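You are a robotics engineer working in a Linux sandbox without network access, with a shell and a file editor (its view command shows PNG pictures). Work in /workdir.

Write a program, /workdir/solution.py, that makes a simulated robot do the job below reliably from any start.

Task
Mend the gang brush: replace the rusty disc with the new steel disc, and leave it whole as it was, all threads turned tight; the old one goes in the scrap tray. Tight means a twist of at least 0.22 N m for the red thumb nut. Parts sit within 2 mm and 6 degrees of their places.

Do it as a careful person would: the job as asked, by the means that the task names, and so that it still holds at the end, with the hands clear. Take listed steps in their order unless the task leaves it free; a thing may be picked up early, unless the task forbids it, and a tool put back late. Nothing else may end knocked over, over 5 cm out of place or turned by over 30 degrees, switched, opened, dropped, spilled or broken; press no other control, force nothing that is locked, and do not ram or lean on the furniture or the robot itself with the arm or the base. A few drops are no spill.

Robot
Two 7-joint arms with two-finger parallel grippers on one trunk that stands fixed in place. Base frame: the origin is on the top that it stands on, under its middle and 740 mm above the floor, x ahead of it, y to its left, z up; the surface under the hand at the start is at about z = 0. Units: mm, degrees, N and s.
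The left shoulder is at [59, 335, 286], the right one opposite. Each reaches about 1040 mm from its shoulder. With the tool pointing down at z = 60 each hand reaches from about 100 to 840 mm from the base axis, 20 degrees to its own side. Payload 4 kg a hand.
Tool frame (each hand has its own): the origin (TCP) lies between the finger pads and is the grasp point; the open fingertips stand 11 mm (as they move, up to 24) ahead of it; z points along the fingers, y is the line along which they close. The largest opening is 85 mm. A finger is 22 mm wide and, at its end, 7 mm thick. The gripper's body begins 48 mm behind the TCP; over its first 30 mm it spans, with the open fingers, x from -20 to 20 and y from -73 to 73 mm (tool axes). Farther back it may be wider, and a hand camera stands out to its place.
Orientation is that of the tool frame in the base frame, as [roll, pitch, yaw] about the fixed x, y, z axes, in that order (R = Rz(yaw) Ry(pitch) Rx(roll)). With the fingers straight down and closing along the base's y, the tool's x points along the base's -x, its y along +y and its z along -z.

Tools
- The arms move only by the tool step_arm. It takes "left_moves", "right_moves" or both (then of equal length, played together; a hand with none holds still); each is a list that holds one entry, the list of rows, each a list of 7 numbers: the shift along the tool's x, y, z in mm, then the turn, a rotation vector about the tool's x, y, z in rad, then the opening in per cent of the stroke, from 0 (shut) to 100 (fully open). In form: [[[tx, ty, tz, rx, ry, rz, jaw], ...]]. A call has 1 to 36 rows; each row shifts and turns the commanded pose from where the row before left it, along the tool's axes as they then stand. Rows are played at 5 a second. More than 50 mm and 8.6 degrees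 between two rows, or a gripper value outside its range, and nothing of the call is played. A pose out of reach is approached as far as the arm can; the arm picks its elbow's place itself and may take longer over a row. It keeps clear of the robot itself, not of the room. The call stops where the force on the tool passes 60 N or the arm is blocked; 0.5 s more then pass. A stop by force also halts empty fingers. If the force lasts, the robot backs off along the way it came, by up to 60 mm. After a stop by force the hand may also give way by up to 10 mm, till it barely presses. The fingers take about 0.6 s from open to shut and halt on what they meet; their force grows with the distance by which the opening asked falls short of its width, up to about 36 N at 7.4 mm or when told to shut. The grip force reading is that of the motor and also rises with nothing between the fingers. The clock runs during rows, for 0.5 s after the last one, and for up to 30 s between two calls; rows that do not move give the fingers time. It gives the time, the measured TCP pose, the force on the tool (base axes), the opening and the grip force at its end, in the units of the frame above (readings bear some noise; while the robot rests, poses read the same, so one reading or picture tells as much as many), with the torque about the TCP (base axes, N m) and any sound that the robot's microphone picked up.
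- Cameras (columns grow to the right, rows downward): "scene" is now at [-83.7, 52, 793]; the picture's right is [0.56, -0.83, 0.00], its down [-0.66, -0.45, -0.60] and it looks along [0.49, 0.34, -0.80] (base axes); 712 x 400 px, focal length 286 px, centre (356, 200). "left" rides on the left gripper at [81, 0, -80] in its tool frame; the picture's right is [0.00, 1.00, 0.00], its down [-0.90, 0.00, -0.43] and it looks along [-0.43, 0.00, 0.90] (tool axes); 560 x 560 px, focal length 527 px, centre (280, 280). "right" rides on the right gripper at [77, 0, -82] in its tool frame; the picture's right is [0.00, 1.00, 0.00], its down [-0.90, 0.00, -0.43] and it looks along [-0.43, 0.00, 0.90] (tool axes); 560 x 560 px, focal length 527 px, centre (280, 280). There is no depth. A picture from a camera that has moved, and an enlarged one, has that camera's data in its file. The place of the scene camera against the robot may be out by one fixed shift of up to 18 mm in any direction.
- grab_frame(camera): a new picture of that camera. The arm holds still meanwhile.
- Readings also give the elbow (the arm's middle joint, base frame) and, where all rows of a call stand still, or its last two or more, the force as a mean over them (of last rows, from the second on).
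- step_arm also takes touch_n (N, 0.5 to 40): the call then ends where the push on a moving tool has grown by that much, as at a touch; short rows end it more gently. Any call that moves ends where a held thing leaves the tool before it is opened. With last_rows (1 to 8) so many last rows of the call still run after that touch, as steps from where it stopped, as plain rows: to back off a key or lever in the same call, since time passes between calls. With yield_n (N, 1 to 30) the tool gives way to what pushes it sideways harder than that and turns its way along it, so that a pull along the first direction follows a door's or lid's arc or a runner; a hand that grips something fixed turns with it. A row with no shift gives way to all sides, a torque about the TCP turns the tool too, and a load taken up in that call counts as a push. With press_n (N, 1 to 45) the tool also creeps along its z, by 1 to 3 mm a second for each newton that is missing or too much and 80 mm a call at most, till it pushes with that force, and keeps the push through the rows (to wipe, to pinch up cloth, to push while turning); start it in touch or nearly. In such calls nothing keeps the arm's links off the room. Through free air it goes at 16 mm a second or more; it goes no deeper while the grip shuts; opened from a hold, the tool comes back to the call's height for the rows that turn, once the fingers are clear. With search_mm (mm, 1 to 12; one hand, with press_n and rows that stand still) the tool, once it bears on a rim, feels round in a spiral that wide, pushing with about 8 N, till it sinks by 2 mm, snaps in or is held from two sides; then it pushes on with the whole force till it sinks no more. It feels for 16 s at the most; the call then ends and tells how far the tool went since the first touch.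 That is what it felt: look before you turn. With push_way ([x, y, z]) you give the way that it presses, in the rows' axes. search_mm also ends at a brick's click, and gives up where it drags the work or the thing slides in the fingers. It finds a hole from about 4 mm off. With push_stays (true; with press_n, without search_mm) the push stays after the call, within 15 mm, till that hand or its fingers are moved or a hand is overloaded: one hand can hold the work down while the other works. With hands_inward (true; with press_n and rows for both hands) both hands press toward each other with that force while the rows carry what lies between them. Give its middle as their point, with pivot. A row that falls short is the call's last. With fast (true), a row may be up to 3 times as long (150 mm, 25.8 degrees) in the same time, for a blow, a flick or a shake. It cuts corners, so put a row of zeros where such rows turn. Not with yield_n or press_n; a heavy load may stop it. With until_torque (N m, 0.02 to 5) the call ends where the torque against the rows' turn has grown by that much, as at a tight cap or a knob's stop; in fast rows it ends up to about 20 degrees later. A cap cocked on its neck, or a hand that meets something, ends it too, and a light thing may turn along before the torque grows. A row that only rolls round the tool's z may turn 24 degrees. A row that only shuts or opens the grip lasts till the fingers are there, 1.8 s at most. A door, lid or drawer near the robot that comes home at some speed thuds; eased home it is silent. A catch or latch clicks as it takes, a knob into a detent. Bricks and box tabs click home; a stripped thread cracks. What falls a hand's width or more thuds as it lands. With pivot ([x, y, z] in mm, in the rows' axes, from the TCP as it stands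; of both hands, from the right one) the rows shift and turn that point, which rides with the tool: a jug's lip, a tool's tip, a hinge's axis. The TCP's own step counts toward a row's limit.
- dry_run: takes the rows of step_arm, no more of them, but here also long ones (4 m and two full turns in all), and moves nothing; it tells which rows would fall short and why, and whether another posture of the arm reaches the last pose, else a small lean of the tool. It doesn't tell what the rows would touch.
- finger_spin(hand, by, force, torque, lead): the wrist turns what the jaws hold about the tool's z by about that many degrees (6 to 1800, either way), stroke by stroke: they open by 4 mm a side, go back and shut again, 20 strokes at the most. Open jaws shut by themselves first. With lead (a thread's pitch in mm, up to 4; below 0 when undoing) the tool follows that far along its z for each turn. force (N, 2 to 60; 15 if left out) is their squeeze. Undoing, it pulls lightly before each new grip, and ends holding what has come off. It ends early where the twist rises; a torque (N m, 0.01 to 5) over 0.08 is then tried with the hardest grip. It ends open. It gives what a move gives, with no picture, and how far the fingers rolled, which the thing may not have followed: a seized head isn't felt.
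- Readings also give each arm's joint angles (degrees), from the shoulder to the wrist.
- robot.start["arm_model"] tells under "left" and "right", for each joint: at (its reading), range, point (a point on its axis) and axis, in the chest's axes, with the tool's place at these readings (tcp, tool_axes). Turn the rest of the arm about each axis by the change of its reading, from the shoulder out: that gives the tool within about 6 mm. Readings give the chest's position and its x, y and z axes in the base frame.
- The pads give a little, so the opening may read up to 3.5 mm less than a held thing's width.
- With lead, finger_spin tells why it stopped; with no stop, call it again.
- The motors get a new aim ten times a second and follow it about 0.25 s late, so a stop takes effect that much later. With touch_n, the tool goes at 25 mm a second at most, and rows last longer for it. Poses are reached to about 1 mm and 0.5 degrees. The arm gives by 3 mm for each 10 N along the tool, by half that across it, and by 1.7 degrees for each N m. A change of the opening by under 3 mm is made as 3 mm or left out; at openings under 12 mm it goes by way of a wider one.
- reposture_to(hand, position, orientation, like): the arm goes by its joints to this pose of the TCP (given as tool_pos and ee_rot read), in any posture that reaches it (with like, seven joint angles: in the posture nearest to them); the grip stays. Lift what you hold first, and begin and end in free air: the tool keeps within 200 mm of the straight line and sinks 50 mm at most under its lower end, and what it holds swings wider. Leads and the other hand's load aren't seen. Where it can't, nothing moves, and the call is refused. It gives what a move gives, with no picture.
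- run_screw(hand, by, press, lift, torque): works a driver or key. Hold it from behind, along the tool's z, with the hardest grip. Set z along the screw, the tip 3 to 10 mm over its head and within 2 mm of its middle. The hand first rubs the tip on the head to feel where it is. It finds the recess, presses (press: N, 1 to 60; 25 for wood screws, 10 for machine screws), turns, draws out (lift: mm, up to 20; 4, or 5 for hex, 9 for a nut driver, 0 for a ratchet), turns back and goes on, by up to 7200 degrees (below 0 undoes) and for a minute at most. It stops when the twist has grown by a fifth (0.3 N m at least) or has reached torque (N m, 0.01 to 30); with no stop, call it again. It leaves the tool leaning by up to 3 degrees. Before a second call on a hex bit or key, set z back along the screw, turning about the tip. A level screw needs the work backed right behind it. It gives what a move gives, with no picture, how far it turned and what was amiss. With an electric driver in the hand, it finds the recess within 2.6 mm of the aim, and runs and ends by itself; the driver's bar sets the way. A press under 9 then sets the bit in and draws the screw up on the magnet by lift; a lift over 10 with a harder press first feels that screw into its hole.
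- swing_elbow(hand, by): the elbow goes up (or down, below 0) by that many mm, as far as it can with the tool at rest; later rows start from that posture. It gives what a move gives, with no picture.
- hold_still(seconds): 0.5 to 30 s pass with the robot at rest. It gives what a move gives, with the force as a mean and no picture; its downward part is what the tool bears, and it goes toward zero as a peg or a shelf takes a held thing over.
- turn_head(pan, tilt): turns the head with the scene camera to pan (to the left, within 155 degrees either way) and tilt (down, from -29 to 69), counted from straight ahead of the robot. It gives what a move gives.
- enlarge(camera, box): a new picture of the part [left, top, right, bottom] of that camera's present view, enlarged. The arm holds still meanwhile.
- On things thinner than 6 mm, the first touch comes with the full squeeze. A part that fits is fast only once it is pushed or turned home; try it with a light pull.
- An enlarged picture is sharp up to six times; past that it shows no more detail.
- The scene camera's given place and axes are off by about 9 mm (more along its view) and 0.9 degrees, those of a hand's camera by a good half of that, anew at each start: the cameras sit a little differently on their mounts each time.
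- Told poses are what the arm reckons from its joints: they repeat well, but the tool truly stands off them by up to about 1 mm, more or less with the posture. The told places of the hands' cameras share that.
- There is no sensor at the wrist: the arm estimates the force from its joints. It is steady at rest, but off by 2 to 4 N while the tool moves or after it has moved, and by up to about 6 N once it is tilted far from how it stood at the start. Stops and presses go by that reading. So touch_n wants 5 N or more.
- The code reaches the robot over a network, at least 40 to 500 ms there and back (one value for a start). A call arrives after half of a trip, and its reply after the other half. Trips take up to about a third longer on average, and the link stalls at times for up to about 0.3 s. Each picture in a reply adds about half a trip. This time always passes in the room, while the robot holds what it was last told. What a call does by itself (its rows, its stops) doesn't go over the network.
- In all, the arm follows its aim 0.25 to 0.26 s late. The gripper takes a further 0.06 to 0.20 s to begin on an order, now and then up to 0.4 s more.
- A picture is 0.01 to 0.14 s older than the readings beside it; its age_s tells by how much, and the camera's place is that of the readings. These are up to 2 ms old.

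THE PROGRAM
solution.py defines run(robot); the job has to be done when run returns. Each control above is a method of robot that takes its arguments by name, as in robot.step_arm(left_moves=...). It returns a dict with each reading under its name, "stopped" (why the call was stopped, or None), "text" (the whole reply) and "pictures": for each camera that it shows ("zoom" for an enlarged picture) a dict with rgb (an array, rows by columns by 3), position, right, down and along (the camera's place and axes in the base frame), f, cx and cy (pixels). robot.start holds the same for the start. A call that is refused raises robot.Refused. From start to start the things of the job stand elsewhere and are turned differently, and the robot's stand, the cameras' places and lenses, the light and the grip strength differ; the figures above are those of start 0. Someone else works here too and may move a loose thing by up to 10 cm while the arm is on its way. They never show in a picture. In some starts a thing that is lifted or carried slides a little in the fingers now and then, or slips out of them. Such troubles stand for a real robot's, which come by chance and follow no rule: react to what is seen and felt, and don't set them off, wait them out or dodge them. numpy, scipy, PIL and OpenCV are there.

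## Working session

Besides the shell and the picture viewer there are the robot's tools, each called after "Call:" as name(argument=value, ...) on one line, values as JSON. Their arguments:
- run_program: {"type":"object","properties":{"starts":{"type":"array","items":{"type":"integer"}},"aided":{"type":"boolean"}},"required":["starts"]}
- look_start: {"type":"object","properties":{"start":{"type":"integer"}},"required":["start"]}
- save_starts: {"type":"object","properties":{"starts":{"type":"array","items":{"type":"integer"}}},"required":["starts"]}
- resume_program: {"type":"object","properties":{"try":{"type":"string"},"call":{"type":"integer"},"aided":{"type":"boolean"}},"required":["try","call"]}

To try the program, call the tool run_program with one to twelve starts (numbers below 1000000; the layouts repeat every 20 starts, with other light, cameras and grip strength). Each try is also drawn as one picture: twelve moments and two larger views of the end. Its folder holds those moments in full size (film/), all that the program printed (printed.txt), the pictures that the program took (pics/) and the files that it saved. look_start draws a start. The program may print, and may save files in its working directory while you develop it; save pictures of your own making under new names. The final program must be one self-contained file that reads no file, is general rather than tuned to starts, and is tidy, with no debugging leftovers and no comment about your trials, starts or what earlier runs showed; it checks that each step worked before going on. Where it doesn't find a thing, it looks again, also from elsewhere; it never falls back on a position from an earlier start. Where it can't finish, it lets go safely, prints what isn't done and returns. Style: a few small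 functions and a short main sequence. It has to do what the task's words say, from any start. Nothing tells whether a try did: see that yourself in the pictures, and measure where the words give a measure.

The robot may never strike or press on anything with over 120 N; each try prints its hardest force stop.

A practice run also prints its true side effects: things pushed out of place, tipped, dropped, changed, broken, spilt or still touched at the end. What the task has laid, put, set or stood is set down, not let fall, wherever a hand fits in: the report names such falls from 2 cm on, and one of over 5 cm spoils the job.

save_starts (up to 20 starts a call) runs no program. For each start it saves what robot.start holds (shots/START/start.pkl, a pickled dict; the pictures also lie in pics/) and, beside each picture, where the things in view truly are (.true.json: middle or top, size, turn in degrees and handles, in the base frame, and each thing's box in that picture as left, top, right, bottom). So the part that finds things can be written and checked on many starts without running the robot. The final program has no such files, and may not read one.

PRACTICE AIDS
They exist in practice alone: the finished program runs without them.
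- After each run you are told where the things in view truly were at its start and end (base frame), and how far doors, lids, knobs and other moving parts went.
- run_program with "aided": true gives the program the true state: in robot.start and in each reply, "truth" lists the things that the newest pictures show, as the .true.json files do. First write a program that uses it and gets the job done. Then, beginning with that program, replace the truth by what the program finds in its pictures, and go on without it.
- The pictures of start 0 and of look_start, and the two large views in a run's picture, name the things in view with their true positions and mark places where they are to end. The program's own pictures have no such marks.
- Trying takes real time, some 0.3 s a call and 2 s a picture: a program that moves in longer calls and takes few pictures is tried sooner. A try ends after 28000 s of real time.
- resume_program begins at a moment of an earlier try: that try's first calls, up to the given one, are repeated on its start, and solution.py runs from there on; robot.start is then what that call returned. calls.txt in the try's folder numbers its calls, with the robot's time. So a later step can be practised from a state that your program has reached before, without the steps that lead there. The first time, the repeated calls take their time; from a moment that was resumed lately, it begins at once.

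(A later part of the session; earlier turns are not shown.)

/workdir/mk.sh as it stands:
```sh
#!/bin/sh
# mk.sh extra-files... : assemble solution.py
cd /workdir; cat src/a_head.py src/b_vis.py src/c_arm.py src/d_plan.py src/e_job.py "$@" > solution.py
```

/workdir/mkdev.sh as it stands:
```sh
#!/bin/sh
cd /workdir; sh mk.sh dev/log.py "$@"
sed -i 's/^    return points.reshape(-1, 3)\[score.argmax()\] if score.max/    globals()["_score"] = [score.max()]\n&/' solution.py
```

```bash
cd /workdir/dev; cat sim3.py | head -50; time python3 sim3.py 6 11 14 5 2>&1 | tail -50
```

```text
from sim import *
from multiprocessing import Pool
def setq(a,q): a.reply=dict(a.reply,**{a.hand+'_joint angles':q})
def go(b,p):
    a=p.arm
    if a is not b.arms[0]:
        setq(b.arms[0],REST[b.arms[0].hand]); b.arms.reverse()
    t=time.time(); st=np.array([a.read('joint angles'),*b.route(a.read("joint angles"),p)]); t=time.time()-t; setq(a,p.posture); b.current=p
    if len(st)<2: return "NOWAY"
    path=np.linspace(st[:-1],st[1:],12,axis=1).reshape(-1,7); P,ax=a.forward(path); up=ax@(ax[0].T@UP)
    return '%2d°/%d/%d'%(np.degrees(np.arccos(up[:,2].min().clip(-1,1))),P[:,7,2].max(),len(st)-1)
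def one(run):
    t0=time.time(); b,_=mapped(run); new=b.parts[0]; out=[run[14:].replace('_start','/').ljust(7)]; spots=[]
    for a in b.arms: setq(a,REST[a.hand])
    try:
        p=b.spin_plan(-1); go(b,p)
        for sh,seat in zip((NUT,DISC,SPACER,DISC,SPACER),SEATS[::-1]):
            part=Part('x',sh,'grey',seat,'spindle',level(b.brush,seat)); b.parts.append(part)
            if sh!=NUT: p=b.best(b.plan_for(a,'spindle') for a in b.arms); go(b,p)
            part.place='hand'; p,spot=b.parking(b.arms[0],part,p.lean,'bench')
            b.spots=[x for x in b.spots if norm(x[1]-spot)>30]; spots.append('%d,%d'%tuple(spot[:2]))
            out.append(p.arm.hand[0]+go(b,p)); part.place,part.at='bench',spot
        rusty=Part('x',DISC,'rusty',52,'spindle',level(b.brush,52)); b.parts.append(rusty); new.seat=52
        out.append('|')
        for part in [rusty,new]+b.parts[-2:0:-1]:
            goal='tray' if part is rusty else 'spindle'
            picks = [b.plan_for(arm, part.place, part) for arm in b.arms]
            easy = [pick for pick in picks if pick and pick.merit > 0]
            direct = b.best(pick for pick in easy if b.plan_for(pick.arm, goal, part) and b.route(pick.posture,b.plan_for(pick.arm, goal, part)))
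            if not direct: out.append('REPARK'); part.place='spindle'; continue
            go(b,direct); part.place='hand'; out.append(direct.arm.hand[0]+go(b,b.plan_for(direct.arm,goal,part))); part.place=goal
            if goal=='tray': part.at=b.tray; part.seat=None
    except (Setback,TypeError) as e: out.append(str(e))
    return ' '.join(x.ljust(10) if x!='|' else x for x in out)+' %ds  '%(time.time()-t0)+' '.join(spots)
if __name__=='__main__':
    R=[rs[-1] for s,rs in sorted(runs().items()) if not sys.argv[1:] or str(s) in sys.argv[1:]]
    for r in Pool(2).imap(one,R): print(r,flush=True)
027/105    r 0°/180/1 r 0°/179/2 r 0°/181/2 r 0°/179/1 r 1°/183/2 | r 0°/181/2 r 0°/181/1 r 1°/183/2 r 0°/179/1 r 0°/181/2 r 0°/179/2 r 3°/191/1 18s  270,210 110,90 170,130 -70,150 210,170
026/26     r 0°/181/2 r 0°/179/2 r 0°/179/2 r 1°/179/2 r 1°/179/2 | r 0°/179/2 REPARK     r 0°/181/2 r 0°/210/2 r 0°/179/2 r 0°/179/2 r 0°/179/1 35s  50,170 -30,190 10,110 -90,130 10,250
028/111    r 0°/180/2 r 0°/182/2 r 0°/180/1 r10°/250/3 r 0°/181/1 | r 1°/219/5 r 5°/194/1 r 0°/181/1 r15°/273/3 r 0°/180/1 r 0°/182/2 r 0°/179/1 30s  250,210 410,370 350,290 110,230 290,250
026/34     r 0°/196/3 r 0°/179/2 r 0°/179/2 r 2°/200/3 r 1°/180/3 | r 1°/179/2 REPARK     r 1°/181/3 r 0°/179/2 r 0°/179/2 r 0°/179/2 r 0°/179/2 27s  50,130 -30,190 -10,110 -90,130 -10,250
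real	1m5.225s
user	1m51.165s
sys	0m1.617s
```

```bash
cd /workdir/dev; time python3 sim3.py 0 1 2 3 4 7 8 9 10 12 13 15 16 17 18 19 2>&1 | tail -50; cd ..; sh mkdev.sh
```

```text
027/100    l 0°/248/4 l 0°/180/2 l 0°/183/3 l 0°/190/5 l 0°/180/3 | l 0°/179/1 l 0°/180/1 l 0°/180/3 l 0°/190/5 l 0°/182/3 l 0°/180/2 r26°/295/3 31s  210,-70 150,230 90,190 10,190 50,130
027/101    r 0°/181/1 r 0°/179/1 r 0°/180/2 r 0°/179/2 r 0°/179/2 | r 0°/180/2 r 0°/179/2 r 0°/179/2 r 0°/179/2 r 0°/180/2 r 0°/179/1 r 8°/209/1 20s  250,170 50,210 -30,190 50,110 -10,130
027/102    l 0°/183/1 l 0°/180/1 l 0°/180/1 l 0°/180/2 l 1°/180/1 | l 0°/180/1 l15°/180/1 l 1°/180/1 l 0°/180/2 l 0°/180/1 l 0°/180/1 l 0°/180/1 24s  470,410 410,310 310,530 350,250 510,470
027/103    l 0°/182/2 l 0°/180/2 l18°/285/3 l 0°/181/2 l 0°/180/2 | l 0°/180/1 l 0°/180/1 l 0°/180/2 l 0°/181/2 l23°/227/3 l 0°/180/2 l 1°/180/1 19s  530,510 270,290 230,350 570,570 330,310
027/104    r 0°/181/1 r 0°/179/1 r 0°/181/1 r 0°/179/2 r 0°/179/2 | r 0°/181/2 r 1°/184/1 r 0°/179/2 r 0°/179/2 r 0°/181/1 r 0°/179/1 r 0°/182/1 25s  270,170 50,210 270,230 -30,190 50,130
025/7      r 0°/180/1 r 0°/180/1 r 0°/179/2 r 1°/179/1 r 0°/180/3 | r 0°/180/2 r 0°/179/2 r 0°/180/3 r 1°/179/1 r 0°/179/2 r 0°/180/1 r11°/225/1 19s  350,270 90,170 170,150 10,150 250,210
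025/8      r 0°/180/1 r 0°/179/1 r 0°/179/1 r 1°/179/1 r 0°/179/2 | r 0°/181/2 r 0°/179/2 r 0°/179/2 r 1°/179/1 r 0°/179/1 r 0°/179/1 r 1°/184/1 13s  290,190 70,190 210,170 150,150 -10,210
026/29     r 0°/179/3 r 1°/199/3 r 0°/179/2 r 2°/201/3 r 2°/196/5 | r 1°/179/2 r 0°/179/1 r 1°/186/3 r 0°/199/3 r 0°/179/2 r 0°/179/2 r 0°/199/3 38s  10,230 -30,150 50,110 -110,150 -50,230
028/110    l 0°/187/1 l 0°/180/1 l 0°/180/1 l 0°/180/2 l 0°/180/2 | l 0°/180/2 l70°/238/3 l 0°/180/2 l 0°/180/2 l 0°/180/1 l 0°/180/1 l 0°/180/1 16s  430,370 370,310 330,250 270,210 470,410
029/12     l 0°/180/1 l 0°/180/2 l 0°/181/1 l 0°/181/2 l 0°/180/1 | l 0°/180/2 l18°/213/3 l 0°/180/1 l 0°/181/2 l 0°/181/1 l 0°/180/2 l 0°/180/1 16s  370,610 350,310 310,570 550,530 330,370
028/113    l 0°/186/1 l 0°/179/2 l 0°/179/3 l 1°/179/1 l 0°/179/3 | l 1°/179/1 l 0°/179/2 l 0°/179/3 l 1°/179/1 l 0°/179/3 l 0°/179/2 l 0°/179/1 22s  410,410 170,230 150,150 470,470 90,190
028/115    r 0°/180/1 r 0°/179/2 r 0°/179/2 r 0°/180/2 r 0°/179/1 | r 0°/180/2 r 0°/179/1 r 0°/179/1 r 0°/180/2 r 0°/179/2 r 0°/179/2 r 4°/195/1 27s  270,190 -10,230 130,130 190,150 -70,150
026/16     l 0°/187/1 l 0°/180/1 l 1°/180/1 l 1°/180/1 l 0°/180/1 | l 0°/180/2 r 0°/180/1 r15°/242/1 r33°/294/3 r 0°/180/2 r20°/265/1 r24°/283/1 22s  430,370 370,310 450,430 510,390 310,270
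028/117    l 0°/187/1 l49°/508/3 l 0°/180/2 l81°/460/3 lNOWAY     | l 0°/180/2 l70°/245/3 l74°/445/3 l55°/264/3 l 0°/180/2 l49°/508/3 l 1°/180/1 42s  430,410 150,230 490,450 170,150 230,90
025/18     l 0°/180/1 l 0°/180/2 l 0°/180/2 l52°/393/3 l 0°/180/2 | l 0°/180/1 l13°/191/3 l 0°/180/2 l23°/229/3 l 0°/180/2 l 0°/180/2 l 0°/180/1 19s  310,550 270,290 250,210 170,230 330,310
026/39     r 0°/180/2 r 0°/179/2 r 1°/199/3 r 2°/201/3 r 0°/179/2 | r 1°/179/2 r 0°/179/1 r 0°/179/2 r 0°/199/3 r 0°/210/2 r 0°/179/2 r 0°/179/2 19s  50,110 -10,190 -70,150 -130,130 -30,110
real	3m14.998s
user	6m11.668s
sys	0m5.337s
```

Call:
run_program(starts=[171,174,179,180,186,191,177,175,172,170,178,176], aided=true)

```text
start 171: the program ran to its end; ended at 1302 s after 625 calls; force stops 0; side effects: none; picture: runs/038_start171/film.png
truly, at the start (base frame, mm): steel disc middle [117.0, 142.0, 6.0], turned 110.0 degrees; brass disc middle [219.0, 318.0, 82.0], turned -135.0 degrees; steel disc middle [219.0, 318.0, 106.0], turned -135.0 degrees; red thumb nut middle [219.0, 318.0, 122.0], turned -135.0 degrees; rusty disc middle [219.0, 318.0, 58.0], turned -135.0 degrees; scrap top [325.0, 495.0, 4.0], turned -135.0 degrees; leaflet middle [448.0, 150.0, 133.0], turned -134.0 degrees; scrap tray middle [325.0, 495.0, 15.0], turned -135.0 degrees; brass impeller middle [594.0, 594.0, 9.0], turned -135.0 degrees; seal carton middle [509.0, 679.0, 10.0], turned -51.0 degrees
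truly, at the end (base frame, mm): steel disc middle [219.0, 319.0, 58.0], turned 89.0 degrees; brass disc middle [219.0, 319.0, 82.0], turned -135.0 degrees; steel disc middle [219.0, 318.0, 106.0], turned -135.0 degrees; red thumb nut middle [219.0, 318.0, 122.0], turned -109.0 degrees; rusty disc middle [324.0, 495.0, 10.0], turned 165.0 degrees; scrap top [325.0, 495.0, 4.0], turned -135.0 degrees
truly, parts that move: brown mailer right inner wall turns from 90 (shut) to 0 (open) degrees: 0 at the start, 0 to 0 on the way, 0 at the end; brown mailer right wall top turns from 90 (shut) to 0 (open) degrees: 0 at the start, 0 to 0 on the way, 0 at the end
The brush is mended.

start 174: the program ran to its end; ended at 1668 s after 805 calls; force stops 0; side effects: none; picture: runs/038_start174/film.png
truly, at the start (base frame, mm): steel disc middle [95.0, 208.0, 6.0], turned -98.0 degrees; brass disc middle [184.0, 283.0, 82.0], turned -135.0 degrees; steel disc middle [184.0, 283.0, 106.0], turned -135.0 degrees; red thumb nut middle [184.0, 283.0, 122.0], turned -135.0 degrees; rusty disc middle [184.0, 283.0, 58.0], turned -135.0 degrees; scrap top [290.0, 460.0, 4.0], turned -135.0 degrees; leaflet middle [395.0, 196.0, 133.0], turned -150.0 degrees; scrap tray middle [290.0, 460.0, 15.0], turned -135.0 degrees; brass impeller middle [559.0, 559.0, 9.0], turned -135.0 degrees
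truly, at the end (base frame, mm): steel disc middle [184.0, 283.0, 58.0], turned 162.0 degrees; brass disc middle [184.0, 283.0, 82.0], turned -54.0 degrees; black spacer middle [184.0, 283.0, 94.0], turned -125.0 degrees; steel disc middle [184.0, 283.0, 106.0], turned -132.0 degrees; red thumb nut middle [184.0, 283.0, 122.0], turned -51.0 degrees; rusty disc middle [287.0, 460.0, 10.0], turned 156.0 degrees; scrap top [290.0, 460.0, 4.0], turned -135.0 degrees
truly, parts that move: brown mailer right inner wall turns from 90 (shut) to 0 (open) degrees: 0 at the start, 0 to 0 on the way, 0 at the end; brown mailer right wall top turns from 90 (shut) to 0 (open) degrees: 0 at the start, 0 to 0 on the way, 0 at the end
new disc: the right hand fell short
spacer: reposture_to was refused: it found no way there; nothing moved
spacer: reposture_to was refused: it found no way there; nothing moved
spacer: reposture_to was refused: it found no way there; nothing moved
spacer: reposture_to was refused: it found no way there; nothing moved
spacer: reposture_to was refused: it found no way there; nothing moved
spacer: reposture_to was refused: it found no way there; nothing moved
spacer: reposture_to was refused: it found no way there; nothing moved
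nut: reposture_to was refused: it found no way there; nothing moved
The brush is mended.

start 179: the program ran to its end; ended at 1366 s after 655 calls; force stops 0; side effects: none; picture: runs/038_start179/film.png
truly, at the start (base frame, mm): steel disc middle [98.0, 191.0, 6.0], turned -128.0 degrees; brass disc middle [184.0, 283.0, 82.0], turned -135.0 degrees; steel disc middle [184.0, 283.0, 106.0], turned -135.0 degrees; red thumb nut middle [184.0, 283.0, 122.0], turned -135.0 degrees; rusty disc middle [184.0, 283.0, 58.0], turned -135.0 degrees; scrap top [290.0, 460.0, 4.0], turned -135.0 degrees; leaflet middle [408.0, 195.0, 133.0], turned -142.0 degrees; scrap tray middle [290.0, 460.0, 15.0], turned -135.0 degrees; seal carton middle [474.0, 643.0, 10.0], turned -51.0 degrees; brass impeller middle [559.0, 559.0, 9.0], turned -135.0 degrees; brown mailer right inner wall middle [578.0, 703.0, 2.0], turned to 0.0 degrees (shut 90.0, open 0.0)
truly, at the end (base frame, mm): steel disc middle [184.0, 283.0, 58.0], turned -148.0 degrees; brass disc middle [184.0, 283.0, 82.0], turned -136.0 degrees; steel disc middle [183.0, 283.0, 106.0], turned -136.0 degrees; red thumb nut middle [184.0, 283.0, 122.0], turned -138.0 degrees; rusty disc middle [288.0, 462.0, 10.0], turned 164.0 degrees; scrap top [290.0, 460.0, 4.0], turned -135.0 degrees
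truly, parts that move: brown mailer right inner wall turns from 90 (shut) to 0 (open) degrees: 0 at the start, 0 to 0 on the way, 0 at the end; brown mailer right wall top turns from 90 (shut) to 0 (open) degrees: 0 at the start, 0 to 0 on the way, 0 at the end; brown mailer right outer wall turns from 90 (shut) to 0 (open) degrees: -0 at the start, -0 to -0 on the way, -0 at the end
nut: reposture_to was refused: it found no way there; nothing moved
The brush is mended.

start 180: the program ran to its end; ended at 1474 s after 698 calls; force stops 0; side effects: none; picture: runs/038_start180/film.png
truly, at the start (base frame, mm): steel disc middle [185.0, 386.0, 6.0], turned -80.0 degrees; brass disc middle [255.0, 354.0, 82.0], turned -135.0 degrees; steel disc middle [255.0, 354.0, 106.0], turned -135.0 degrees; red thumb nut middle [255.0, 354.0, 122.0], turned -135.0 degrees; rusty disc middle [255.0, 354.0, 58.0], turned -135.0 degrees; scrap top [361.0, 530.0, 4.0], turned -135.0 degrees; leaflet middle [366.0, 200.0, 133.0], turned -126.0 degrees; scrap tray middle [361.0, 530.0, 15.0], turned -135.0 degrees
truly, at the end (base frame, mm): steel disc middle [254.0, 353.0, 58.0], turned -81.0 degrees; brass disc middle [255.0, 353.0, 82.0], turned -136.0 degrees; steel disc middle [255.0, 353.0, 106.0], turned -136.0 degrees; red thumb nut middle [255.0, 354.0, 122.0], turned -81.0 degrees; rusty disc middle [361.0, 529.0, 10.0], turned -96.0 degrees; scrap top [361.0, 530.0, 4.0], turned -135.0 degrees
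truly, parts that move: brown mailer right inner wall turns from 90 (shut) to 0 (open) degrees: 0 at the start, 0 to 0 on the way, 0 at the end; brown mailer right wall top turns from 90 (shut) to 0 (open) degrees: 0 at the start, 0 to 0 on the way, 0 at the end; brown mailer right back ear turns from 90 (shut) to 0 (open) degrees: 0 at the start, 0 to 0 on the way, 0 at the end; brown mailer right outer wall turns from 90 (shut) to 0 (open) degrees: -0 at the start, -0 to -0 on the way, -0 at the end; brown mailer right lid wing turns from 90 (shut) to 0 (open) degrees: 0 at the start, 0 to 0 on the way, 0 at the end; brown mailer right front ear turns from 90 (shut) to 0 (open) degrees: -0 at the start, -0 to -0 on the way, -0 at the end
spacer: the fingers do not hold it
The brush is mended.

start 186: the program ran to its end; ended at 775 s after 343 calls; force stops 0; side effects: none; picture: runs/038_start186/film.png
truly, at the start (base frame, mm): steel disc middle [102.0, 227.0, 6.0], turned -14.0 degrees; brass disc middle [184.0, 283.0, 82.0], turned -135.0 degrees; steel disc middle [184.0, 283.0, 106.0], turned -135.0 degrees; red thumb nut middle [184.0, 283.0, 122.0], turned -135.0 degrees; rusty disc middle [184.0, 283.0, 58.0], turned -135.0 degrees; scrap top [290.0, 460.0, 4.0], turned -135.0 degrees; leaflet middle [385.0, 161.0, 133.0], turned -152.0 degrees; scrap tray middle [290.0, 460.0, 15.0], turned -135.0 degrees; brass impeller middle [559.0, 559.0, 9.0], turned -135.0 degrees; seal carton middle [474.0, 643.0, 10.0], turned -51.0 degrees
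truly, at the end (base frame, mm): steel disc middle [102.0, 227.0, 6.0], turned -14.0 degrees; black spacer middle [8.0, 250.0, 6.0], turned -166.0 degrees; brass disc middle [-92.0, 130.0, 6.0], turned -109.0 degrees; black spacer middle [8.0, 109.0, 6.0], turned -85.0 degrees; steel disc middle [-31.0, 190.0, 6.0], turned -118.0 degrees; red thumb nut middle [49.0, 170.0, 10.0], turned -48.0 degrees; scrap top [290.0, 460.0, 4.0], turned -135.0 degrees; leaflet middle [385.0, 161.0, 133.0], turned -152.0 degrees; scrap tray middle [290.0, 460.0, 15.0], turned -135.0 degrees
brass disc: it did not come down on its place
spacer: the right hand fell short
Not done: the right hand fell short. nut: bench; new disc: bench; steel disc: bench; spacer: bench; brass disc: bench; spacer: lost;
The arm is not back at rest: reposture_to was refused: it found no way there; nothing moved.

start 191: the program ran to its end; ended at 1382 s after 617 calls; force stops 0; side effects: none; picture: runs/038_start191/film.png
truly, at the start (base frame, mm): steel disc middle [117.0, 142.0, 6.0], turned 110.0 degrees; brass disc middle [219.0, 318.0, 82.0], turned -135.0 degrees; steel disc middle [219.0, 318.0, 106.0], turned -135.0 degrees; red thumb nut middle [219.0, 318.0, 122.0], turned -135.0 degrees; rusty disc middle [219.0, 318.0, 58.0], turned -135.0 degrees; scrap top [325.0, 495.0, 4.0], turned -135.0 degrees; leaflet middle [448.0, 150.0, 133.0], turned -134.0 degrees; scrap tray middle [325.0, 495.0, 15.0], turned -135.0 degrees; brass impeller middle [594.0, 594.0, 9.0], turned -135.0 degrees; seal carton middle [509.0, 679.0, 10.0], turned -51.0 degrees
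truly, at the end (base frame, mm): steel disc middle [219.0, 319.0, 58.0], turned 89.0 degrees; brass disc middle [219.0, 319.0, 82.0], turned -125.0 degrees; steel disc middle [219.0, 318.0, 106.0], turned -135.0 degrees; red thumb nut middle [219.0, 318.0, 122.0], turned -93.0 degrees; rusty disc middle [328.0, 495.0, 10.0], turned 164.0 degrees; scrap top [325.0, 495.0, 4.0], turned -135.0 degrees
truly, parts that move: brown mailer right inner wall turns from 90 (shut) to 0 (open) degrees: 0 at the start, 0 to 0 on the way, 0 at the end; brown mailer right wall top turns from 90 (shut) to 0 (open) degrees: 0 at the start, 0 to 0 on the way, 0 at the end; brown mailer right outer wall turns from 90 (shut) to 0 (open) degrees: -0 at the start, -0 to -0 on the way, -0 at the end
The brush is mended.

start 177: the program ran to its end; ended at 1390 s after 643 calls; force stops 0; side effects: none; picture: runs/038_start177/film.png
truly, at the start (base frame, mm): brass disc middle [255.0, 354.0, 82.0], turned -135.0 degrees; steel disc middle [255.0, 354.0, 106.0], turned -135.0 degrees; red thumb nut middle [255.0, 354.0, 122.0], turned -135.0 degrees; rusty disc middle [255.0, 354.0, 58.0], turned -135.0 degrees; scrap top [361.0, 530.0, 4.0], turned -135.0 degrees; leaflet middle [471.0, 233.0, 133.0], turned -153.0 degrees; scrap tray middle [361.0, 530.0, 15.0], turned -135.0 degrees
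truly, at the end (base frame, mm): steel disc middle [255.0, 354.0, 58.0], turned -136.0 degrees; brass disc middle [255.0, 353.0, 82.0], turned -136.0 degrees; steel disc middle [255.0, 354.0, 106.0], turned -136.0 degrees; red thumb nut middle [255.0, 354.0, 122.0], turned -99.0 degrees; rusty disc middle [361.0, 530.0, 10.0], turned -95.0 degrees; scrap top [361.0, 530.0, 4.0], turned -135.0 degrees
truly, parts that move: brown mailer right inner wall turns from 90 (shut) to 0 (open) degrees: 0 at the start, 0 to 0 on the way, 0 at the end; brown mailer right back ear turns from 90 (shut) to 0 (open) degrees: 0 at the start, 0 to 0 on the way, 0 at the end; brown mailer right outer wall turns from 90 (shut) to 0 (open) degrees: -0 at the start, -0 to -0 on the way, -0 at the end; brown mailer right lid wing turns from 90 (shut) to 0 (open) degrees: 0 at the start, 0 to 0 on the way, 0 at the end
The brush is mended.

start 175: the program ran to its end; ended at 1564 s after 760 calls; force stops 0; side effects: none; picture: runs/038_start175/film.png
truly, at the start (base frame, mm): steel disc middle [44.0, 140.0, 6.0], turned 71.0 degrees; brass disc middle [148.0, 247.0, 82.0], turned -135.0 degrees; steel disc middle [148.0, 247.0, 106.0], turned -135.0 degrees; red thumb nut middle [148.0, 247.0, 122.0], turned -135.0 degrees; rusty disc middle [148.0, 247.0, 58.0], turned -135.0 degrees; scrap top [255.0, 424.0, 4.0], turned -135.0 degrees; leaflet middle [340.0, 6.0, 133.0], turned -136.0 degrees; brass impeller middle [523.0, 523.0, 9.0], turned -135.0 degrees; seal carton middle [438.0, 608.0, 10.0], turned -51.0 degrees; brown mailer right inner wall middle [543.0, 667.0, 2.0], turned to 0.0 degrees (shut 90.0, open 0.0); brown mailer right wall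 top middle [567.0, 692.0, 2.0], turned to 0.0 degrees (shut 90.0, open 0.0); brown mailer right back ear middle [660.0, 662.0, 2.0], turned to 0.0 degrees (shut 90.0, open 0.0); brown mailer right outer wall middle [592.0, 716.0, 2.0], turned to -0.0 degrees (shut 90.0, open 0.0); scrap tray middle [255.0, 424.0, 15.0], turned -135.0 degrees; brown mailer right lid wing middle [729.0, 607.0, 2.0], turned to 0.0 degrees (shut 90.0, open 0.0)
truly, at the end (base frame, mm): steel disc middle [148.0, 248.0, 58.0], turned 42.0 degrees; brass disc middle [148.0, 248.0, 82.0], turned 92.0 degrees; steel disc middle [148.0, 248.0, 106.0], turned -135.0 degrees; red thumb nut middle [148.0, 247.0, 122.0], turned -22.0 degrees; rusty disc middle [254.0, 427.0, 10.0], turned -145.0 degrees; scrap top [255.0, 424.0, 4.0], turned -135.0 degrees
truly, parts that move: brown mailer right inner wall turns from 90 (shut) to 0 (open) degrees: 0 at the start, 0 to 0 on the way, 0 at the end; brown mailer right wall top turns from 90 (shut) to 0 (open) degrees: 0 at the start, 0 to 0 on the way, 0 at the end; brown mailer right back ear turns from 90 (shut) to 0 (open) degrees: 0 at the start, 0 to 0 on the way, 0 at the end; brown mailer right outer wall turns from 90 (shut) to 0 (open) degrees: -0 at the start, -0 to -0 on the way, -0 at the end; brown mailer right lid wing turns from 90 (shut) to 0 (open) degrees: 0 at the start, 0 to 0 on the way, 0 at the end
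brass disc: the fingers do not hold it
The brush is mended.

start 172: the program ran to its end; ended at 1331 s after 637 calls; force stops 0; side effects: none; picture: runs/038_start172/film.png
truly, at the start (base frame, mm): steel disc middle [206.0, 368.0, 6.0], turned -86.0 degrees; brass disc middle [396.0, 495.0, 82.0], turned -135.0 degrees; steel disc middle [396.0, 495.0, 106.0], turned -135.0 degrees; red thumb nut middle [396.0, 495.0, 122.0], turned -135.0 degrees; rusty disc middle [396.0, 495.0, 58.0], turned -135.0 degrees; scrap top [502.0, 672.0, 4.0], turned -135.0 degrees; leaflet middle [520.0, 228.0, 133.0], turned -125.0 degrees; scrap tray middle [502.0, 672.0, 15.0], turned -135.0 degrees
truly, at the end (base frame, mm): steel disc middle [396.0, 495.0, 58.0], turned 165.0 degrees; brass disc middle [396.0, 495.0, 82.0], turned -134.0 degrees; steel disc middle [396.0, 495.0, 106.0], turned -135.0 degrees; red thumb nut middle [396.0, 495.0, 122.0], turned -102.0 degrees; rusty disc middle [503.0, 670.0, 10.0], turned -145.0 degrees; scrap top [502.0, 672.0, 4.0], turned -135.0 degrees
truly, parts that move: brown mailer right inner wall turns from 90 (shut) to 0 (open) degrees: 0 at the start, 0 to 0 on the way, 0 at the end; brown mailer right outer wall turns from 90 (shut) to 0 (open) degrees: -0 at the start, -0 to -0 on the way, -0 at the end
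The brush is mended.

start 170: the program ran to its end; ended at 1439 s after 638 calls; force stops 0; side effects: none; picture: runs/038_start170/film.png
truly, at the start (base frame, mm): brass disc middle [255.0, 354.0, 82.0], turned -135.0 degrees; steel disc middle [255.0, 354.0, 106.0], turned -135.0 degrees; red thumb nut middle [255.0, 354.0, 122.0], turned -135.0 degrees; rusty disc middle [255.0, 354.0, 58.0], turned -135.0 degrees; scrap top [361.0, 530.0, 4.0], turned -135.0 degrees; leaflet middle [555.0, 210.0, 133.0], turned -136.0 degrees; scrap tray middle [361.0, 530.0, 15.0], turned -135.0 degrees
truly, at the end (base frame, mm): steel disc middle [255.0, 354.0, 58.0], turned -105.0 degrees; brass disc middle [255.0, 354.0, 82.0], turned -135.0 degrees; steel disc middle [255.0, 354.0, 106.0], turned -135.0 degrees; red thumb nut middle [255.0, 354.0, 122.0], turned -27.0 degrees; rusty disc middle [359.0, 531.0, 10.0], turned -125.0 degrees; scrap top [361.0, 530.0, 4.0], turned -135.0 degrees
truly, parts that move: brown mailer right inner wall turns from 90 (shut) to 0 (open) degrees: 0 at the start, 0 to 0 on the way, 0 at the end; brown mailer right outer wall turns from 90 (shut) to 0 (open) degrees: -0 at the start, -0 to -0 on the way, -0 at the end; brown mailer right back ear turns from 90 (shut) to 0 (open) degrees: 0 at the start, 0 to 0 on the way, 0 at the end; brown mailer right lid wing turns from 90 (shut) to 0 (open) degrees: 0 at the start, 0 to 0 on the way, 0 at the end; brown mailer right front ear turns from 90 (shut) to 0 (open) degrees: -0 at the start, -0 to -0 on the way, -0 at the end
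The brush is mended.

start 178: the program ran to its end; ended at 1452 s after 750 calls; force stops 0; side effects: none; picture: runs/038_start178/film.png
truly, at the start (base frame, mm): steel disc middle [206.0, 378.0, 6.0], turned 38.0 degrees; brass disc middle [325.0, 424.0, 82.0], turned -135.0 degrees; steel disc middle [325.0, 424.0, 106.0], turned -135.0 degrees; red thumb nut middle [325.0, 424.0, 122.0], turned -135.0 degrees; rusty disc middle [325.0, 424.0, 58.0], turned -135.0 degrees; scrap top [431.0, 601.0, 4.0], turned -135.0 degrees; scrap tray middle [431.0, 601.0, 15.0], turned -135.0 degrees; leaflet middle [541.0, 342.0, 133.0], turned -123.0 degrees
truly, at the end (base frame, mm): steel disc middle [325.0, 424.0, 58.0], turned -122.0 degrees; brass disc middle [325.0, 424.0, 82.0], turned 130.0 degrees; steel disc middle [325.0, 425.0, 106.0], turned 117.0 degrees; red thumb nut middle [325.0, 424.0, 122.0], turned -109.0 degrees; rusty disc middle [430.0, 600.0, 10.0], turned -135.0 degrees; scrap top [431.0, 601.0, 4.0], turned -135.0 degrees
truly, parts that move: brown mailer right inner wall turns from 90 (shut) to 0 (open) degrees: 0 at the start, 0 to 0 on the way, 0 at the end
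new disc: the fingers do not hold it
brass disc: the fingers do not hold it
brass disc: the fingers do not hold it
brass disc: it is not where it was
The brush is mended.

start 176: the simulator could not run this start; take another
```

```bash
cd /workdir; n=$(grep -n 'did not come down' runs/038_start186/log.txt | head -1 | cut -d: -f1); sed -n "$((n-6)),$((n+8))p" runs/038_start186/log.txt | cut -c1-300; echo ...; tail -32 runs/038_start186/log.txt | cut -c1-420
```

```text
301 706.1 (687) step r unstack>take>lift>rise [191.3 281.2 180.1] F [-1.9  0.9 -1.7] o 54.0 q [ 60  59   0  47 -38  90 115]
302 715.5 (703) repo r unstack>park>set_down>travel [129.  210.1 197.5] F [-2.6  0.9 -0.7] o 54.0 q [ 60  33  -3  98 -50  52 111]
303 717.0 (704) repo r unstack>park>set_down>travel [-19.5 179.4 178.4] F [-1.1  1.3 -1.2] o 54.0 q [ 74  35  -4  98 -48  56 119]
304 718.8 (706) repo r unstack>park>set_down>travel [-85.4 132.4 180. ] F [ 2.3  2.3 -1.6] o 54.0 q [ 83  42  -4  84 -35  76 129]
305 720.0 (707) step r unstack>park>set_down [-84.2 132.6  64.2] F [ 1.5  1.9 -1. ] o 54.0 q [ 82  52  -5  88 -36  63 138]
306 721.5 (708) step r unstack>park>set_down>lower [-84.4 132.5  48. ] F [ 0.7  1.3 -0.6] o 22.0 q [ 82  54  -6  88 -36  62 139] STOP stopped in row 5 (right hand): the held thing left the tool
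##### brass disc: it did not come down on its place
307 723.0 (709) step r unstack>regroup>grip [-84.3 132.5  47.8] F [ 1.   1.4 -0.3] o 67.6 q [ 82  54  -6  88 -36  62 139]
308 724.4 (709) step r unstack>regroup>rise [-84.4 132.1 180.1] F [ 1.1  2.3 -0.9] o 67.6 q [ 82  42  -6  85 -34  75 128]
309 725.3 (710) step r unstack>find_again>grip [-84.4 132.2 180. ] F [ 1.3  2.  -0.6] o 67.6 q [ 82  42  -6  84 -34  75 128]
310 727.3 (711) repo r unstack>find_again>look_at>travel [ 96.4 210.4 157.8] F [-2.   0.9  0.8] o 67.6 q [ 64  38  -1  98 -53  52 119]
311 729.0 (712) repo r unstack>find_again>look_at>travel [189.  279.3 180. ] F [-3.7  0.1  1. ] o 67.6 q [ 61  44   2  78 -49  61 107]
312 pic right unstack>find_again>look_at ('black sp', 184, 283, 70, 0) ('brass di', -92, 130, 6, 0)
      find 55 brass [184.2 282.4  88. ] 3 -> None -0.00
313 731.4 (714) repo r unstack>find_again>search>look_at>travel [ 14.8 130.1 180.1] F [-1.4  1.6 -0.3] o 67.2 q [ 69  36  -4  95 -39  68 129]
...
318 738.8 (721) repo r unstack>identify>look_at>travel [187.7 278.6 180.7] F [-2.9  0.6  0.4] o 67.6 q [ 63  40   4  87 -54  52 104]
319 pic right unstack>identify>look_at
      find 24 grey [184.2 282.4  76. ] 4 -> [0.7 0. ] 0.80
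320 741.1 (723) repo r unstack>take>travel [187.3 281.2 180.9] F [-2.1  1.1  0.1] o 67.6 q [ 60  49   1  69 -44  70 110]
321 743.7 (724) repo r unstack>take>travel [188.5 282.3 180.2] F [-0.4  1.7 -0.3] o 67.6 q [ 60  59  -1  48 -37  89 115]
322 745.0 (725) step r unstack>take>grip [189.3 281.5 180.3] F [-0.8  1.9  0. ] o 36.4 q [ 60  58  -1  48 -37  89 115]
323 745.8 (725) step r unstack>take [193.1 281.3 180.3] F [-2.2  1.8 -0.4] o 36.4 q [ 60  59  -1  47 -37  89 115]
324 pic right unstack>take
      find 24 grey [184.9 282.4  76. ] 3 -> [0.3 1. ] 0.83
325 747.1 (727) step r unstack>take [194.1 282.1 137.2] F [-2.9  0.7  1.1] o 36.4 q [ 60  62   0  50 -38  86 119]
326 pic right unstack>take
      find 24 grey [185.2 283.4  76. ] 3 -> [-0.5 -0.8] 0.75
327 748.3 (728) step r unstack>take [193.  281.2 136.3] F [-3.2  0.9  0.1] o 36.4 q [ 60  61   0  50 -38  86 119]
328 750.7 (730) step r unstack>take [193.4 280.6  91.5] F [-1.1  0.7  0.8] o 36.4 q [ 60  64   0  52 -38  82 121]
329 751.8 (730) step r unstack>take>grip [193.5 280.7  92.7] F [-1.   0.1  2.6] o 23.9 q [ 60  64   0  52 -38  82 121]
330 753.7 (732) step r unstack>take>lift>rise [192.7 280.9 180.5] F [-1.5  0.1 -2.4] o 23.9 q [ 60  59   1  46 -38  90 115]
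331 761.7 (746) repo r unstack>park>set_down>travel [145.9 285.7 169.7] F [-2.   1.5  1.3] o 23.9 q [ 63  42  -2  85 -50  51 104]
332 763.0 (747) repo r unstack>park>set_down>travel [ 81.8 238.9 183.6] F [-2.5  1.6  0.3] o 23.9 q [ 65  37  -3  92 -49  53 110]
333 764.5 (748) repo r unstack>park>set_down>travel [ 15.5 244.7 179.9] F [-2.5  0.2  0.1] o 23.9 q [ 74  34  -4 100 -57  41 106]
334 765.8 (749) step r unstack>park>set_down [ 16.7 244.5  67.7] F [-2.5  0.7  0.3] o 23.9 q [ 68  47 -12 104 -70  29 128]
335 769.2 (752) step r unstack>park>set_down>lower [ 16.6 245.6  28.8] F [-3.   1.3  1.5] o 23.9 q [ 66  53 -16 104 -75  25 136] STOP stopped in row 14 (right hand): touch
336 770.2 (753) step r unstack>park>set_down>lower>grip [ 15.9 244.9  28.5] F [-3.   1.5  1.3] o 35.6 q [ 66  53 -16 104 -75  25 136]
337 771.7 (754) step r unstack>park>set_down>lower>rise [ 16.1 245.1 143.1] F [-2.3  0.8 -0.3] o 35.6 q [ 72  38  -6 102 -60  37 113] !!right hand out of reach, approached as far as the arm can: row 4 (row 4: the arm would meet the other arm; short by 37.0 mm and 0.0 degrees)
##### spacer: the right hand fell short
338 772.5 (754) step r unstack>regroup>rise [ 15.9 245.  143.3] F [-2.4  1.  -0.4] o 35.6 q [ 72  38  -6 102 -60  37 113] !!right hand out of reach, approached as far as the arm can: row 1 (row 1: the arm would meet the other arm; short by 37.0 mm and 0.0 degrees)
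##### Not done: the right hand fell short. nut: bench; new disc: bench; steel disc: bench; spacer: bench; brass disc: bench; spacer: lost;
339 reposture_to REFUSED it found no way there; nothing moved [ 42.1 245.7 196.7] [ 63.9  35.4  -6.5 105.4 -74.3  45.7 126. ]
340 reposture_to REFUSED it found no way there; nothing moved [ 42.1 245.7 196.7] [ 63.9  35.4  -6.5 105.4 -74.3  45.7 126. ]
341 reposture_to REFUSED it found no way there; nothing moved [ 42.1 245.7 196.7] [ 63.9  35.4  -6.5 105.4 -74.3  45.7 126. ]
342 774.4 (756) repo r withdraw>rest>travel [ 27.7 243.8 168.1] F [-3.   0.6  0.9] o 35.6 q [ 69  37  -5 104 -68  42 120]
343 reposture_to REFUSED it found no way there; nothing moved [ 42.1 245.7 196.7] [ 63.9  35.4  -6.5 105.4 -74.3  45.7 126. ]
##### The arm is not back at rest: reposture_to was refused: it found no way there; nothing moved.
```

```bash
cd /workdir; n=$(grep -n 'spacer: repo' runs/038_start174/log.txt | head -1 | cut -d: -f1); sed -n "$((n-14)),$((n+75))p" runs/038_start174/log.txt | cut -c1-200
```

```text
430 pic right thread_on ('steel di', 184, 283, 139, 0)
      find 55 grey [186.9 282.7 144.5] 12 -> [-1.7  0.4] 0.94
431 939.2 (900) step r thread_on>lower [192.7 283.   76.3] F [-0.3 -3.   0.1] o 54.7 q [ 61  72  -2  38 -32  92 123] STOP stopped in row 27 (right hand): touch
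432 940.3 (900) step r thread_on>lower>grip [192.7 282.9  76.2] F [-0.4 -2.3 -0.8] o 67.6 q [ 61  72  -2  38 -32  92 123]
433 941.6 (901) step r thread_on>lower>rise [193.8 282.7 180.7] F [ 0.6 -2.  -0.8] o 67.6 q [ 60  66  -4  31 -32 101 116]
434 pic right thread_on ('steel di', 184, 283, 58, 0)
      find 55 grey [185.2 282.9  64. ] 4 -> [1.1 0.4] 0.90
435 946.7 (907) repo r take>travel [ 98.9 217.5 121.9] F [ 0.9 -0.7 -0.9] o 67.6 q [ 63  49  -3  81 -40  67 125]
436 948.0 (908) repo r take>travel [ 35.4 204.5 181. ] F [ 0.  -3.1 -1.3] o 67.6 q [ 69  38  -4  91 -44  61 118]
437 reposture_to REFUSED it found no way there; nothing moved [ -4.5 244.  180.2] [ 78.7  33.2   0.  101.4 -59.7  40.8 106.9]
438 reposture_to REFUSED it found no way there; nothing moved [ -4.5 244.  180.2] [ 78.7  33.2   0.  101.4 -59.7  40.8 106.9]
439 949.8 (909) repo r take>travel [  9.5 229.  180.9] F [-0.1 -2.  -2.2] o 67.6 q [ 72  36  -4  96 -50  50 111]
440 reposture_to REFUSED it found no way there; nothing moved [ -4.5 244.  180.2] [ 78.7  33.2   0.  101.4 -59.7  40.8 106.9]
441 reposture_to REFUSED it found no way there; nothing moved [  0.7 237.5 180.7] [ 75.4  34.6  -2.1  98.5 -55.   45.5 109. ]
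##### spacer: reposture_to was refused: it found no way there; nothing moved
442 950.9 (910) step r regroup>rise [  9.7 228.8 181. ] F [-0.1 -2.  -2.2] o 67.6 q [ 72  36  -4  96 -50  50 111]
443 reposture_to REFUSED it found no way there; nothing moved [ -4.5 244.  180.2] [ 78.7  33.2   0.  101.4 -59.7  40.8 106.9]
444 reposture_to REFUSED it found no way there; nothing moved [ -4.5 244.  180.2] [ 78.7  33.2   0.  101.4 -59.7  40.8 106.9]
445 reposture_to REFUSED it found no way there; nothing moved [ -4.5 244.  180.2] [ 78.7  33.2   0.  101.4 -59.7  40.8 106.9]
446 reposture_to REFUSED it found no way there; nothing moved [  0.7 237.5 180.7] [ 75.4  34.6  -2.1  98.5 -55.   45.5 109.1]
##### spacer: reposture_to was refused: it found no way there; nothing moved
447 953.3 (912) step r regroup>rise [  9.7 228.8 181. ] F [-0.1 -2.  -2.1] o 67.6 q [ 72  36  -4  96 -50  50 111]
448 reposture_to REFUSED it found no way there; nothing moved [ -4.5 244.  180.2] [ 78.7  33.2   0.  101.4 -59.7  40.8 106.9]
449 reposture_to REFUSED it found no way there; nothing moved [ -4.5 244.  180.2] [ 78.7  33.2   0.  101.4 -59.7  40.8 106.9]
450 reposture_to REFUSED it found no way there; nothing moved [ -4.5 244.  180.2] [ 78.7  33.2   0.  101.4 -59.7  40.8 106.9]
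451 reposture_to REFUSED it found no way there; nothing moved [  0.7 237.5 180.7] [ 75.4  34.6  -2.1  98.5 -55.   45.5 109.1]
##### spacer: reposture_to was refused: it found no way there; nothing moved
452 955.8 (915) step r regroup>rise [  9.7 228.8 181. ] F [ 0.  -1.9 -1.9] o 67.6 q [ 72  36  -4  96 -50  50 111]
453 960.2 (920) repo r take>travel [-57.8 191.3 165.9] F [ 0.6 -0.2 -0.5] o 67.6 q [ 82  32  -7 102 -39  40 106]
454 963.6 (921) repo r take>travel [114.5 208.8 145. ] F [ 1.3 -1.1 -1.8] o 67.6 q [ 81  29  -5 107  10  21  54]
455 967.0 (923) repo r take>travel [143.3 253.  190.9] F [ 0.4 -0.2 -2.2] o 67.6 q [ 81  26  -2 113  58   3   4]
456 970.5 (925) repo r take>travel [ 71.9 203.2 178.2] F [ 1.  -0.4 -1.8] o 67.6 q [ 80  23   0 118 107 -16 -48]
457 reposture_to REFUSED it found no way there; nothing moved [ -4.2 243.5 179.7] [ 78.7  33.2   0.  101.4 120.3 -40.8 -73.1]
458 reposture_to REFUSED it found no way there; nothing moved [ -4.2 243.5 179.7] [ 78.7  33.2   0.  101.4 120.3 -40.8 -73.1]
459 972.3 (926) repo r take>travel [ 28.8 233.6 180.3] F [ 2.1 -2.2 -1.5] o 67.6 q [ 79  28   0 110 113 -28 -60]
460 reposture_to REFUSED it found no way there; nothing moved [ -4.2 243.5 179.7] [ 78.7  33.2   0.  101.4 120.3 -40.8 -73.1]
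461 973.6 (927) repo r take>travel [ 10.5 241.  180.4] F [ 0.7 -1.7 -1.3] o 67.6 q [ 80  31   1 106 116 -34 -66]
462 reposture_to REFUSED it found no way there; nothing moved [ -4.2 243.5 179.7] [ 78.7  33.2   0.  101.4 120.3 -40.8 -73.1]
##### spacer: reposture_to was refused: it found no way there; nothing moved
463 974.6 (927) step r regroup>rise [ 10.6 241.  180.6] F [ 0.6 -1.7 -1.4] o 67.6 q [ 80  31   0 106 116 -34 -66]
464 reposture_to REFUSED it found no way there; nothing moved [ -4.2 243.5 179.7] [ 78.7  33.2   0.  101.4 120.3 -40.8 -73.1]
465 reposture_to REFUSED it found no way there; nothing moved [ -4.2 243.5 179.7] [ 78.7  33.2   0.  101.4 120.3 -40.8 -73.1]
466 reposture_to REFUSED it found no way there; nothing moved [ -4.2 243.5 179.7] [ 78.7  33.2   0.  101.4 120.3 -40.8 -73.1]
467 reposture_to REFUSED it found no way there; nothing moved [ -4.2 243.5 179.7] [ 78.7  33.2   0.  101.4 120.3 -40.8 -73.1]
##### spacer: reposture_to was refused: it found no way there; nothing moved
468 978.0 (931) step r regroup>rise [ 10.6 241.  180.6] F [ 0.5 -1.7 -1.3] o 67.6 q [ 80  31   0 106 116 -34 -66]
469 reposture_to REFUSED it found no way there; nothing moved [ -4.2 243.5 179.7] [ 78.7  33.2   0.  101.4 120.3 -40.8 -73.1]
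470 reposture_to REFUSED it found no way there; nothing moved [ -4.2 243.5 179.7] [ 78.7  33.2   0.  101.4 120.3 -40.8 -73.1]
471 reposture_to REFUSED it found no way there; nothing moved [ -4.2 243.5 179.7] [ 78.7  33.2   0.  101.4 120.3 -40.8 -73.1]
472 reposture_to REFUSED it found no way there; nothing moved [ -4.2 243.5 179.7] [ 78.7  33.2   0.  101.4 120.3 -40.8 -73.1]
##### spacer: reposture_to was refused: it found no way there; nothing moved
473 980.9 (934) step r regroup>rise [ 10.6 241.  180.6] F [ 0.4 -1.8 -1.3] o 67.6 q [ 80  31   0 106 116 -34 -66]
474 reposture_to REFUSED it found no way there; nothing moved [ -4.2 243.5 179.7] [ 78.7  33.2   0.  101.4 120.3 -40.8 -73.1]
475 reposture_to REFUSED it found no way there; nothing moved [ -4.2 243.5 179.7] [ 78.7  33.2   0.  101.4 120.3 -40.8 -73.1]
476 reposture_to REFUSED it found no way there; nothing moved [ -4.2 243.5 179.7] [ 78.7  33.2   0.  101.4 120.3 -40.8 -73.1]
477 reposture_to REFUSED it found no way there; nothing moved [ -4.2 243.5 179.7] [ 78.7  33.2   0.  101.4 120.3 -40.8 -73.1]
##### spacer: reposture_to was refused: it found no way there; nothing moved
478 983.4 (936) step r regroup>rise [ 10.6 241.  180.6] F [ 0.5 -1.8 -1.5] o 67.6 q [ 80  31   0 106 116 -34 -66]
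479 987.0 (940) repo r measure_spindle>travel>rest>travel [105.1 183.8 297.7] F [-0.3 -0.3 -3.5] o 67.6 q [ 76   8   2 119 124 -20 -59]
480 991.1 (942) repo r measure_spindle>travel>rest>travel [363.1 211.1 573.2] F [ 2.3 -1.2 -3.4] o 67.6 q [ 61   2  -3  98  59   9 -23]
481 995.2 (944) repo r measure_spindle>travel>rest>travel [374.9 133.4 677.9] F [ 2.  -0.3 -4.1] o 67.6 q [58 -4  3 78 -4 38 12]
482 997.2 (944) repo r measure_spindle>travel>rest>travel [406.9  84.7 708.7] F [ 1.3 -1.2 -1.9] o 67.6 q [55  0  5 60  0 60  0]
483 1000.6 (947) repo l measure_spindle>travel [-262.6  713.   755.4] F [2.7 1.7 0.1] o 85.3 q [-119  -11    2   77   23   41  -16]
484 1003.9 (949) repo l measure_spindle>travel [191.4 858.8 586.3] F [2.8 3.8 1.7] o 85.3 q [-74  -9   4 111  69  -4 -30]
485 1007.4 (951) repo l measure_spindle>travel [332.7 290.3 236.1] F [1.8 2.6 2.5] o 85.3 q [-36  -8   0 144 126 -51 -56]
486 1010.4 (952) repo l measure_spindle>travel [189.  286.4 180. ] F [1.8 0.2 0.1] o 85.3 q [-17  18   0 131 164 -70 -12]
487 1011.7 (953) step l measure_spindle>grip [188.8 286.5 179.9] F [1.8 0.  0.2] o 67.2 q [-17  18   0 131 164 -70 -12]
488 1012.6 (953) step l measure_spindle [188.2 286.7 157.9] F [0.4 1.2 1.3] o 67.2 q [-17  22   0 132 164 -65 -11]
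489 pic left measure_spindle
      find 12 None [183.7 283.1 127. ] 4 -> [1. 0.] 0.97
490 1013.6 (955) step l measure_spindle>rise [188.5 287.  180.6] F [ 1.1  0.2 -1.6] o 67.2 q [-16  18   1 131 164 -70 -12]
491 1017.2 (957) repo l take>travel [122.  206.9 190.4] F [ 0.7  0.5 -0.7] o 67.2 q [ 28  17   0 129 165 -72 -13]
492 1018.9 (958) repo l take>travel [ 79.4 185.1 166.3] F [ 1.4  1.6 -0.2] o 67.2 q [ 46  20   0 131 162 -66 -13]
493 1020.1 (959) repo l take>travel [ 42.7 209.4 150. ] F [1.6 0.  0. ] o 67.2 q [ 53  21  -1 137 162 -60 -11]
494 1022.1 (960) repo l take>travel [ -6.4 241.9 180.4] F [ 2.5  0.4 -0.6] o 67.2 q [ 81  15  -2 136 165 -67 -12]
495 1023.2 (960) step l take>grip [ -6.4 241.8 180.4] F [ 2.4  0.5 -0.7] o 36.4 q [ 81  15  -2 136 165 -67 -12]
496 1024.1 (961) step l take [ -5.4 241.1 180.1] F [ 2.9  0.6 -0.7] o 36.4 q [ 80  15  -2 136 165 -67 -12]
497 pic left take
      find 24 grey [-10.  249.1  12. ] 130 -> [-2.5  0.8] 0.90
498 1026.5 (963) step l take [ -8.1 243.1  72.9] F [2.  1.  0.7] o 36.4 q [ 80  37  -4 141 160 -41  -4]
499 pic left take
      find 24 grey [-12.5 250.   12. ] 15 -> [0.8 0. ] 0.88
500 1027.7 (965) step l take [ -7.1 242.   72.1] F [1.4 1.7 0.8] o 36.4 q [ 80  37  -4 141 160 -41  -4]
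501 1030.3 (966) step l take [ -7.4 242.   27.3] F [0.9 0.7 0.3] o 36.4 q [ 79  47  -5 141 158 -31  -1]
502 1031.4 (967) step l take>grip [ -7.4 242.1  27.5] F [1.  0.9 0.8] o 23.9 q [ 79  47  -5 141 158 -31  -1]
503 1034.2 (969) step l take>lift>rise [ -7.  241.9 180.6] F [0.2 1.  0.5] o 23.9 q [ 81  15  -2 136 165 -68 -12]
504 1037.1 (971) repo l thread_on>travel [ 44.5 198.3 174.4] F [ 0.4 -0.2 -0.4] o 23.9 q [ 46  16   0 138 158 -65 -15]
505 1038.8 (973) repo l thread_on>travel [152.  208.2 211.3] F [ 1.5  0.1 -0.9] o 23.9 q [ 25  17   0 123 167 -78 -13]
506 1040.2 (974) repo l thread_on>travel [223.  250.1 229.2] F [ 1.6 -1.   1.6] o 23.9 q [ 12  20   1 114 172 -86  -9]
507 1042.3 (976) repo l thread_on>travel [188.5 286.2 179.8] F [ 0.  -1.2 -0.1] o 23.9 q [-16  18   1 131 164 -70 -12]
```

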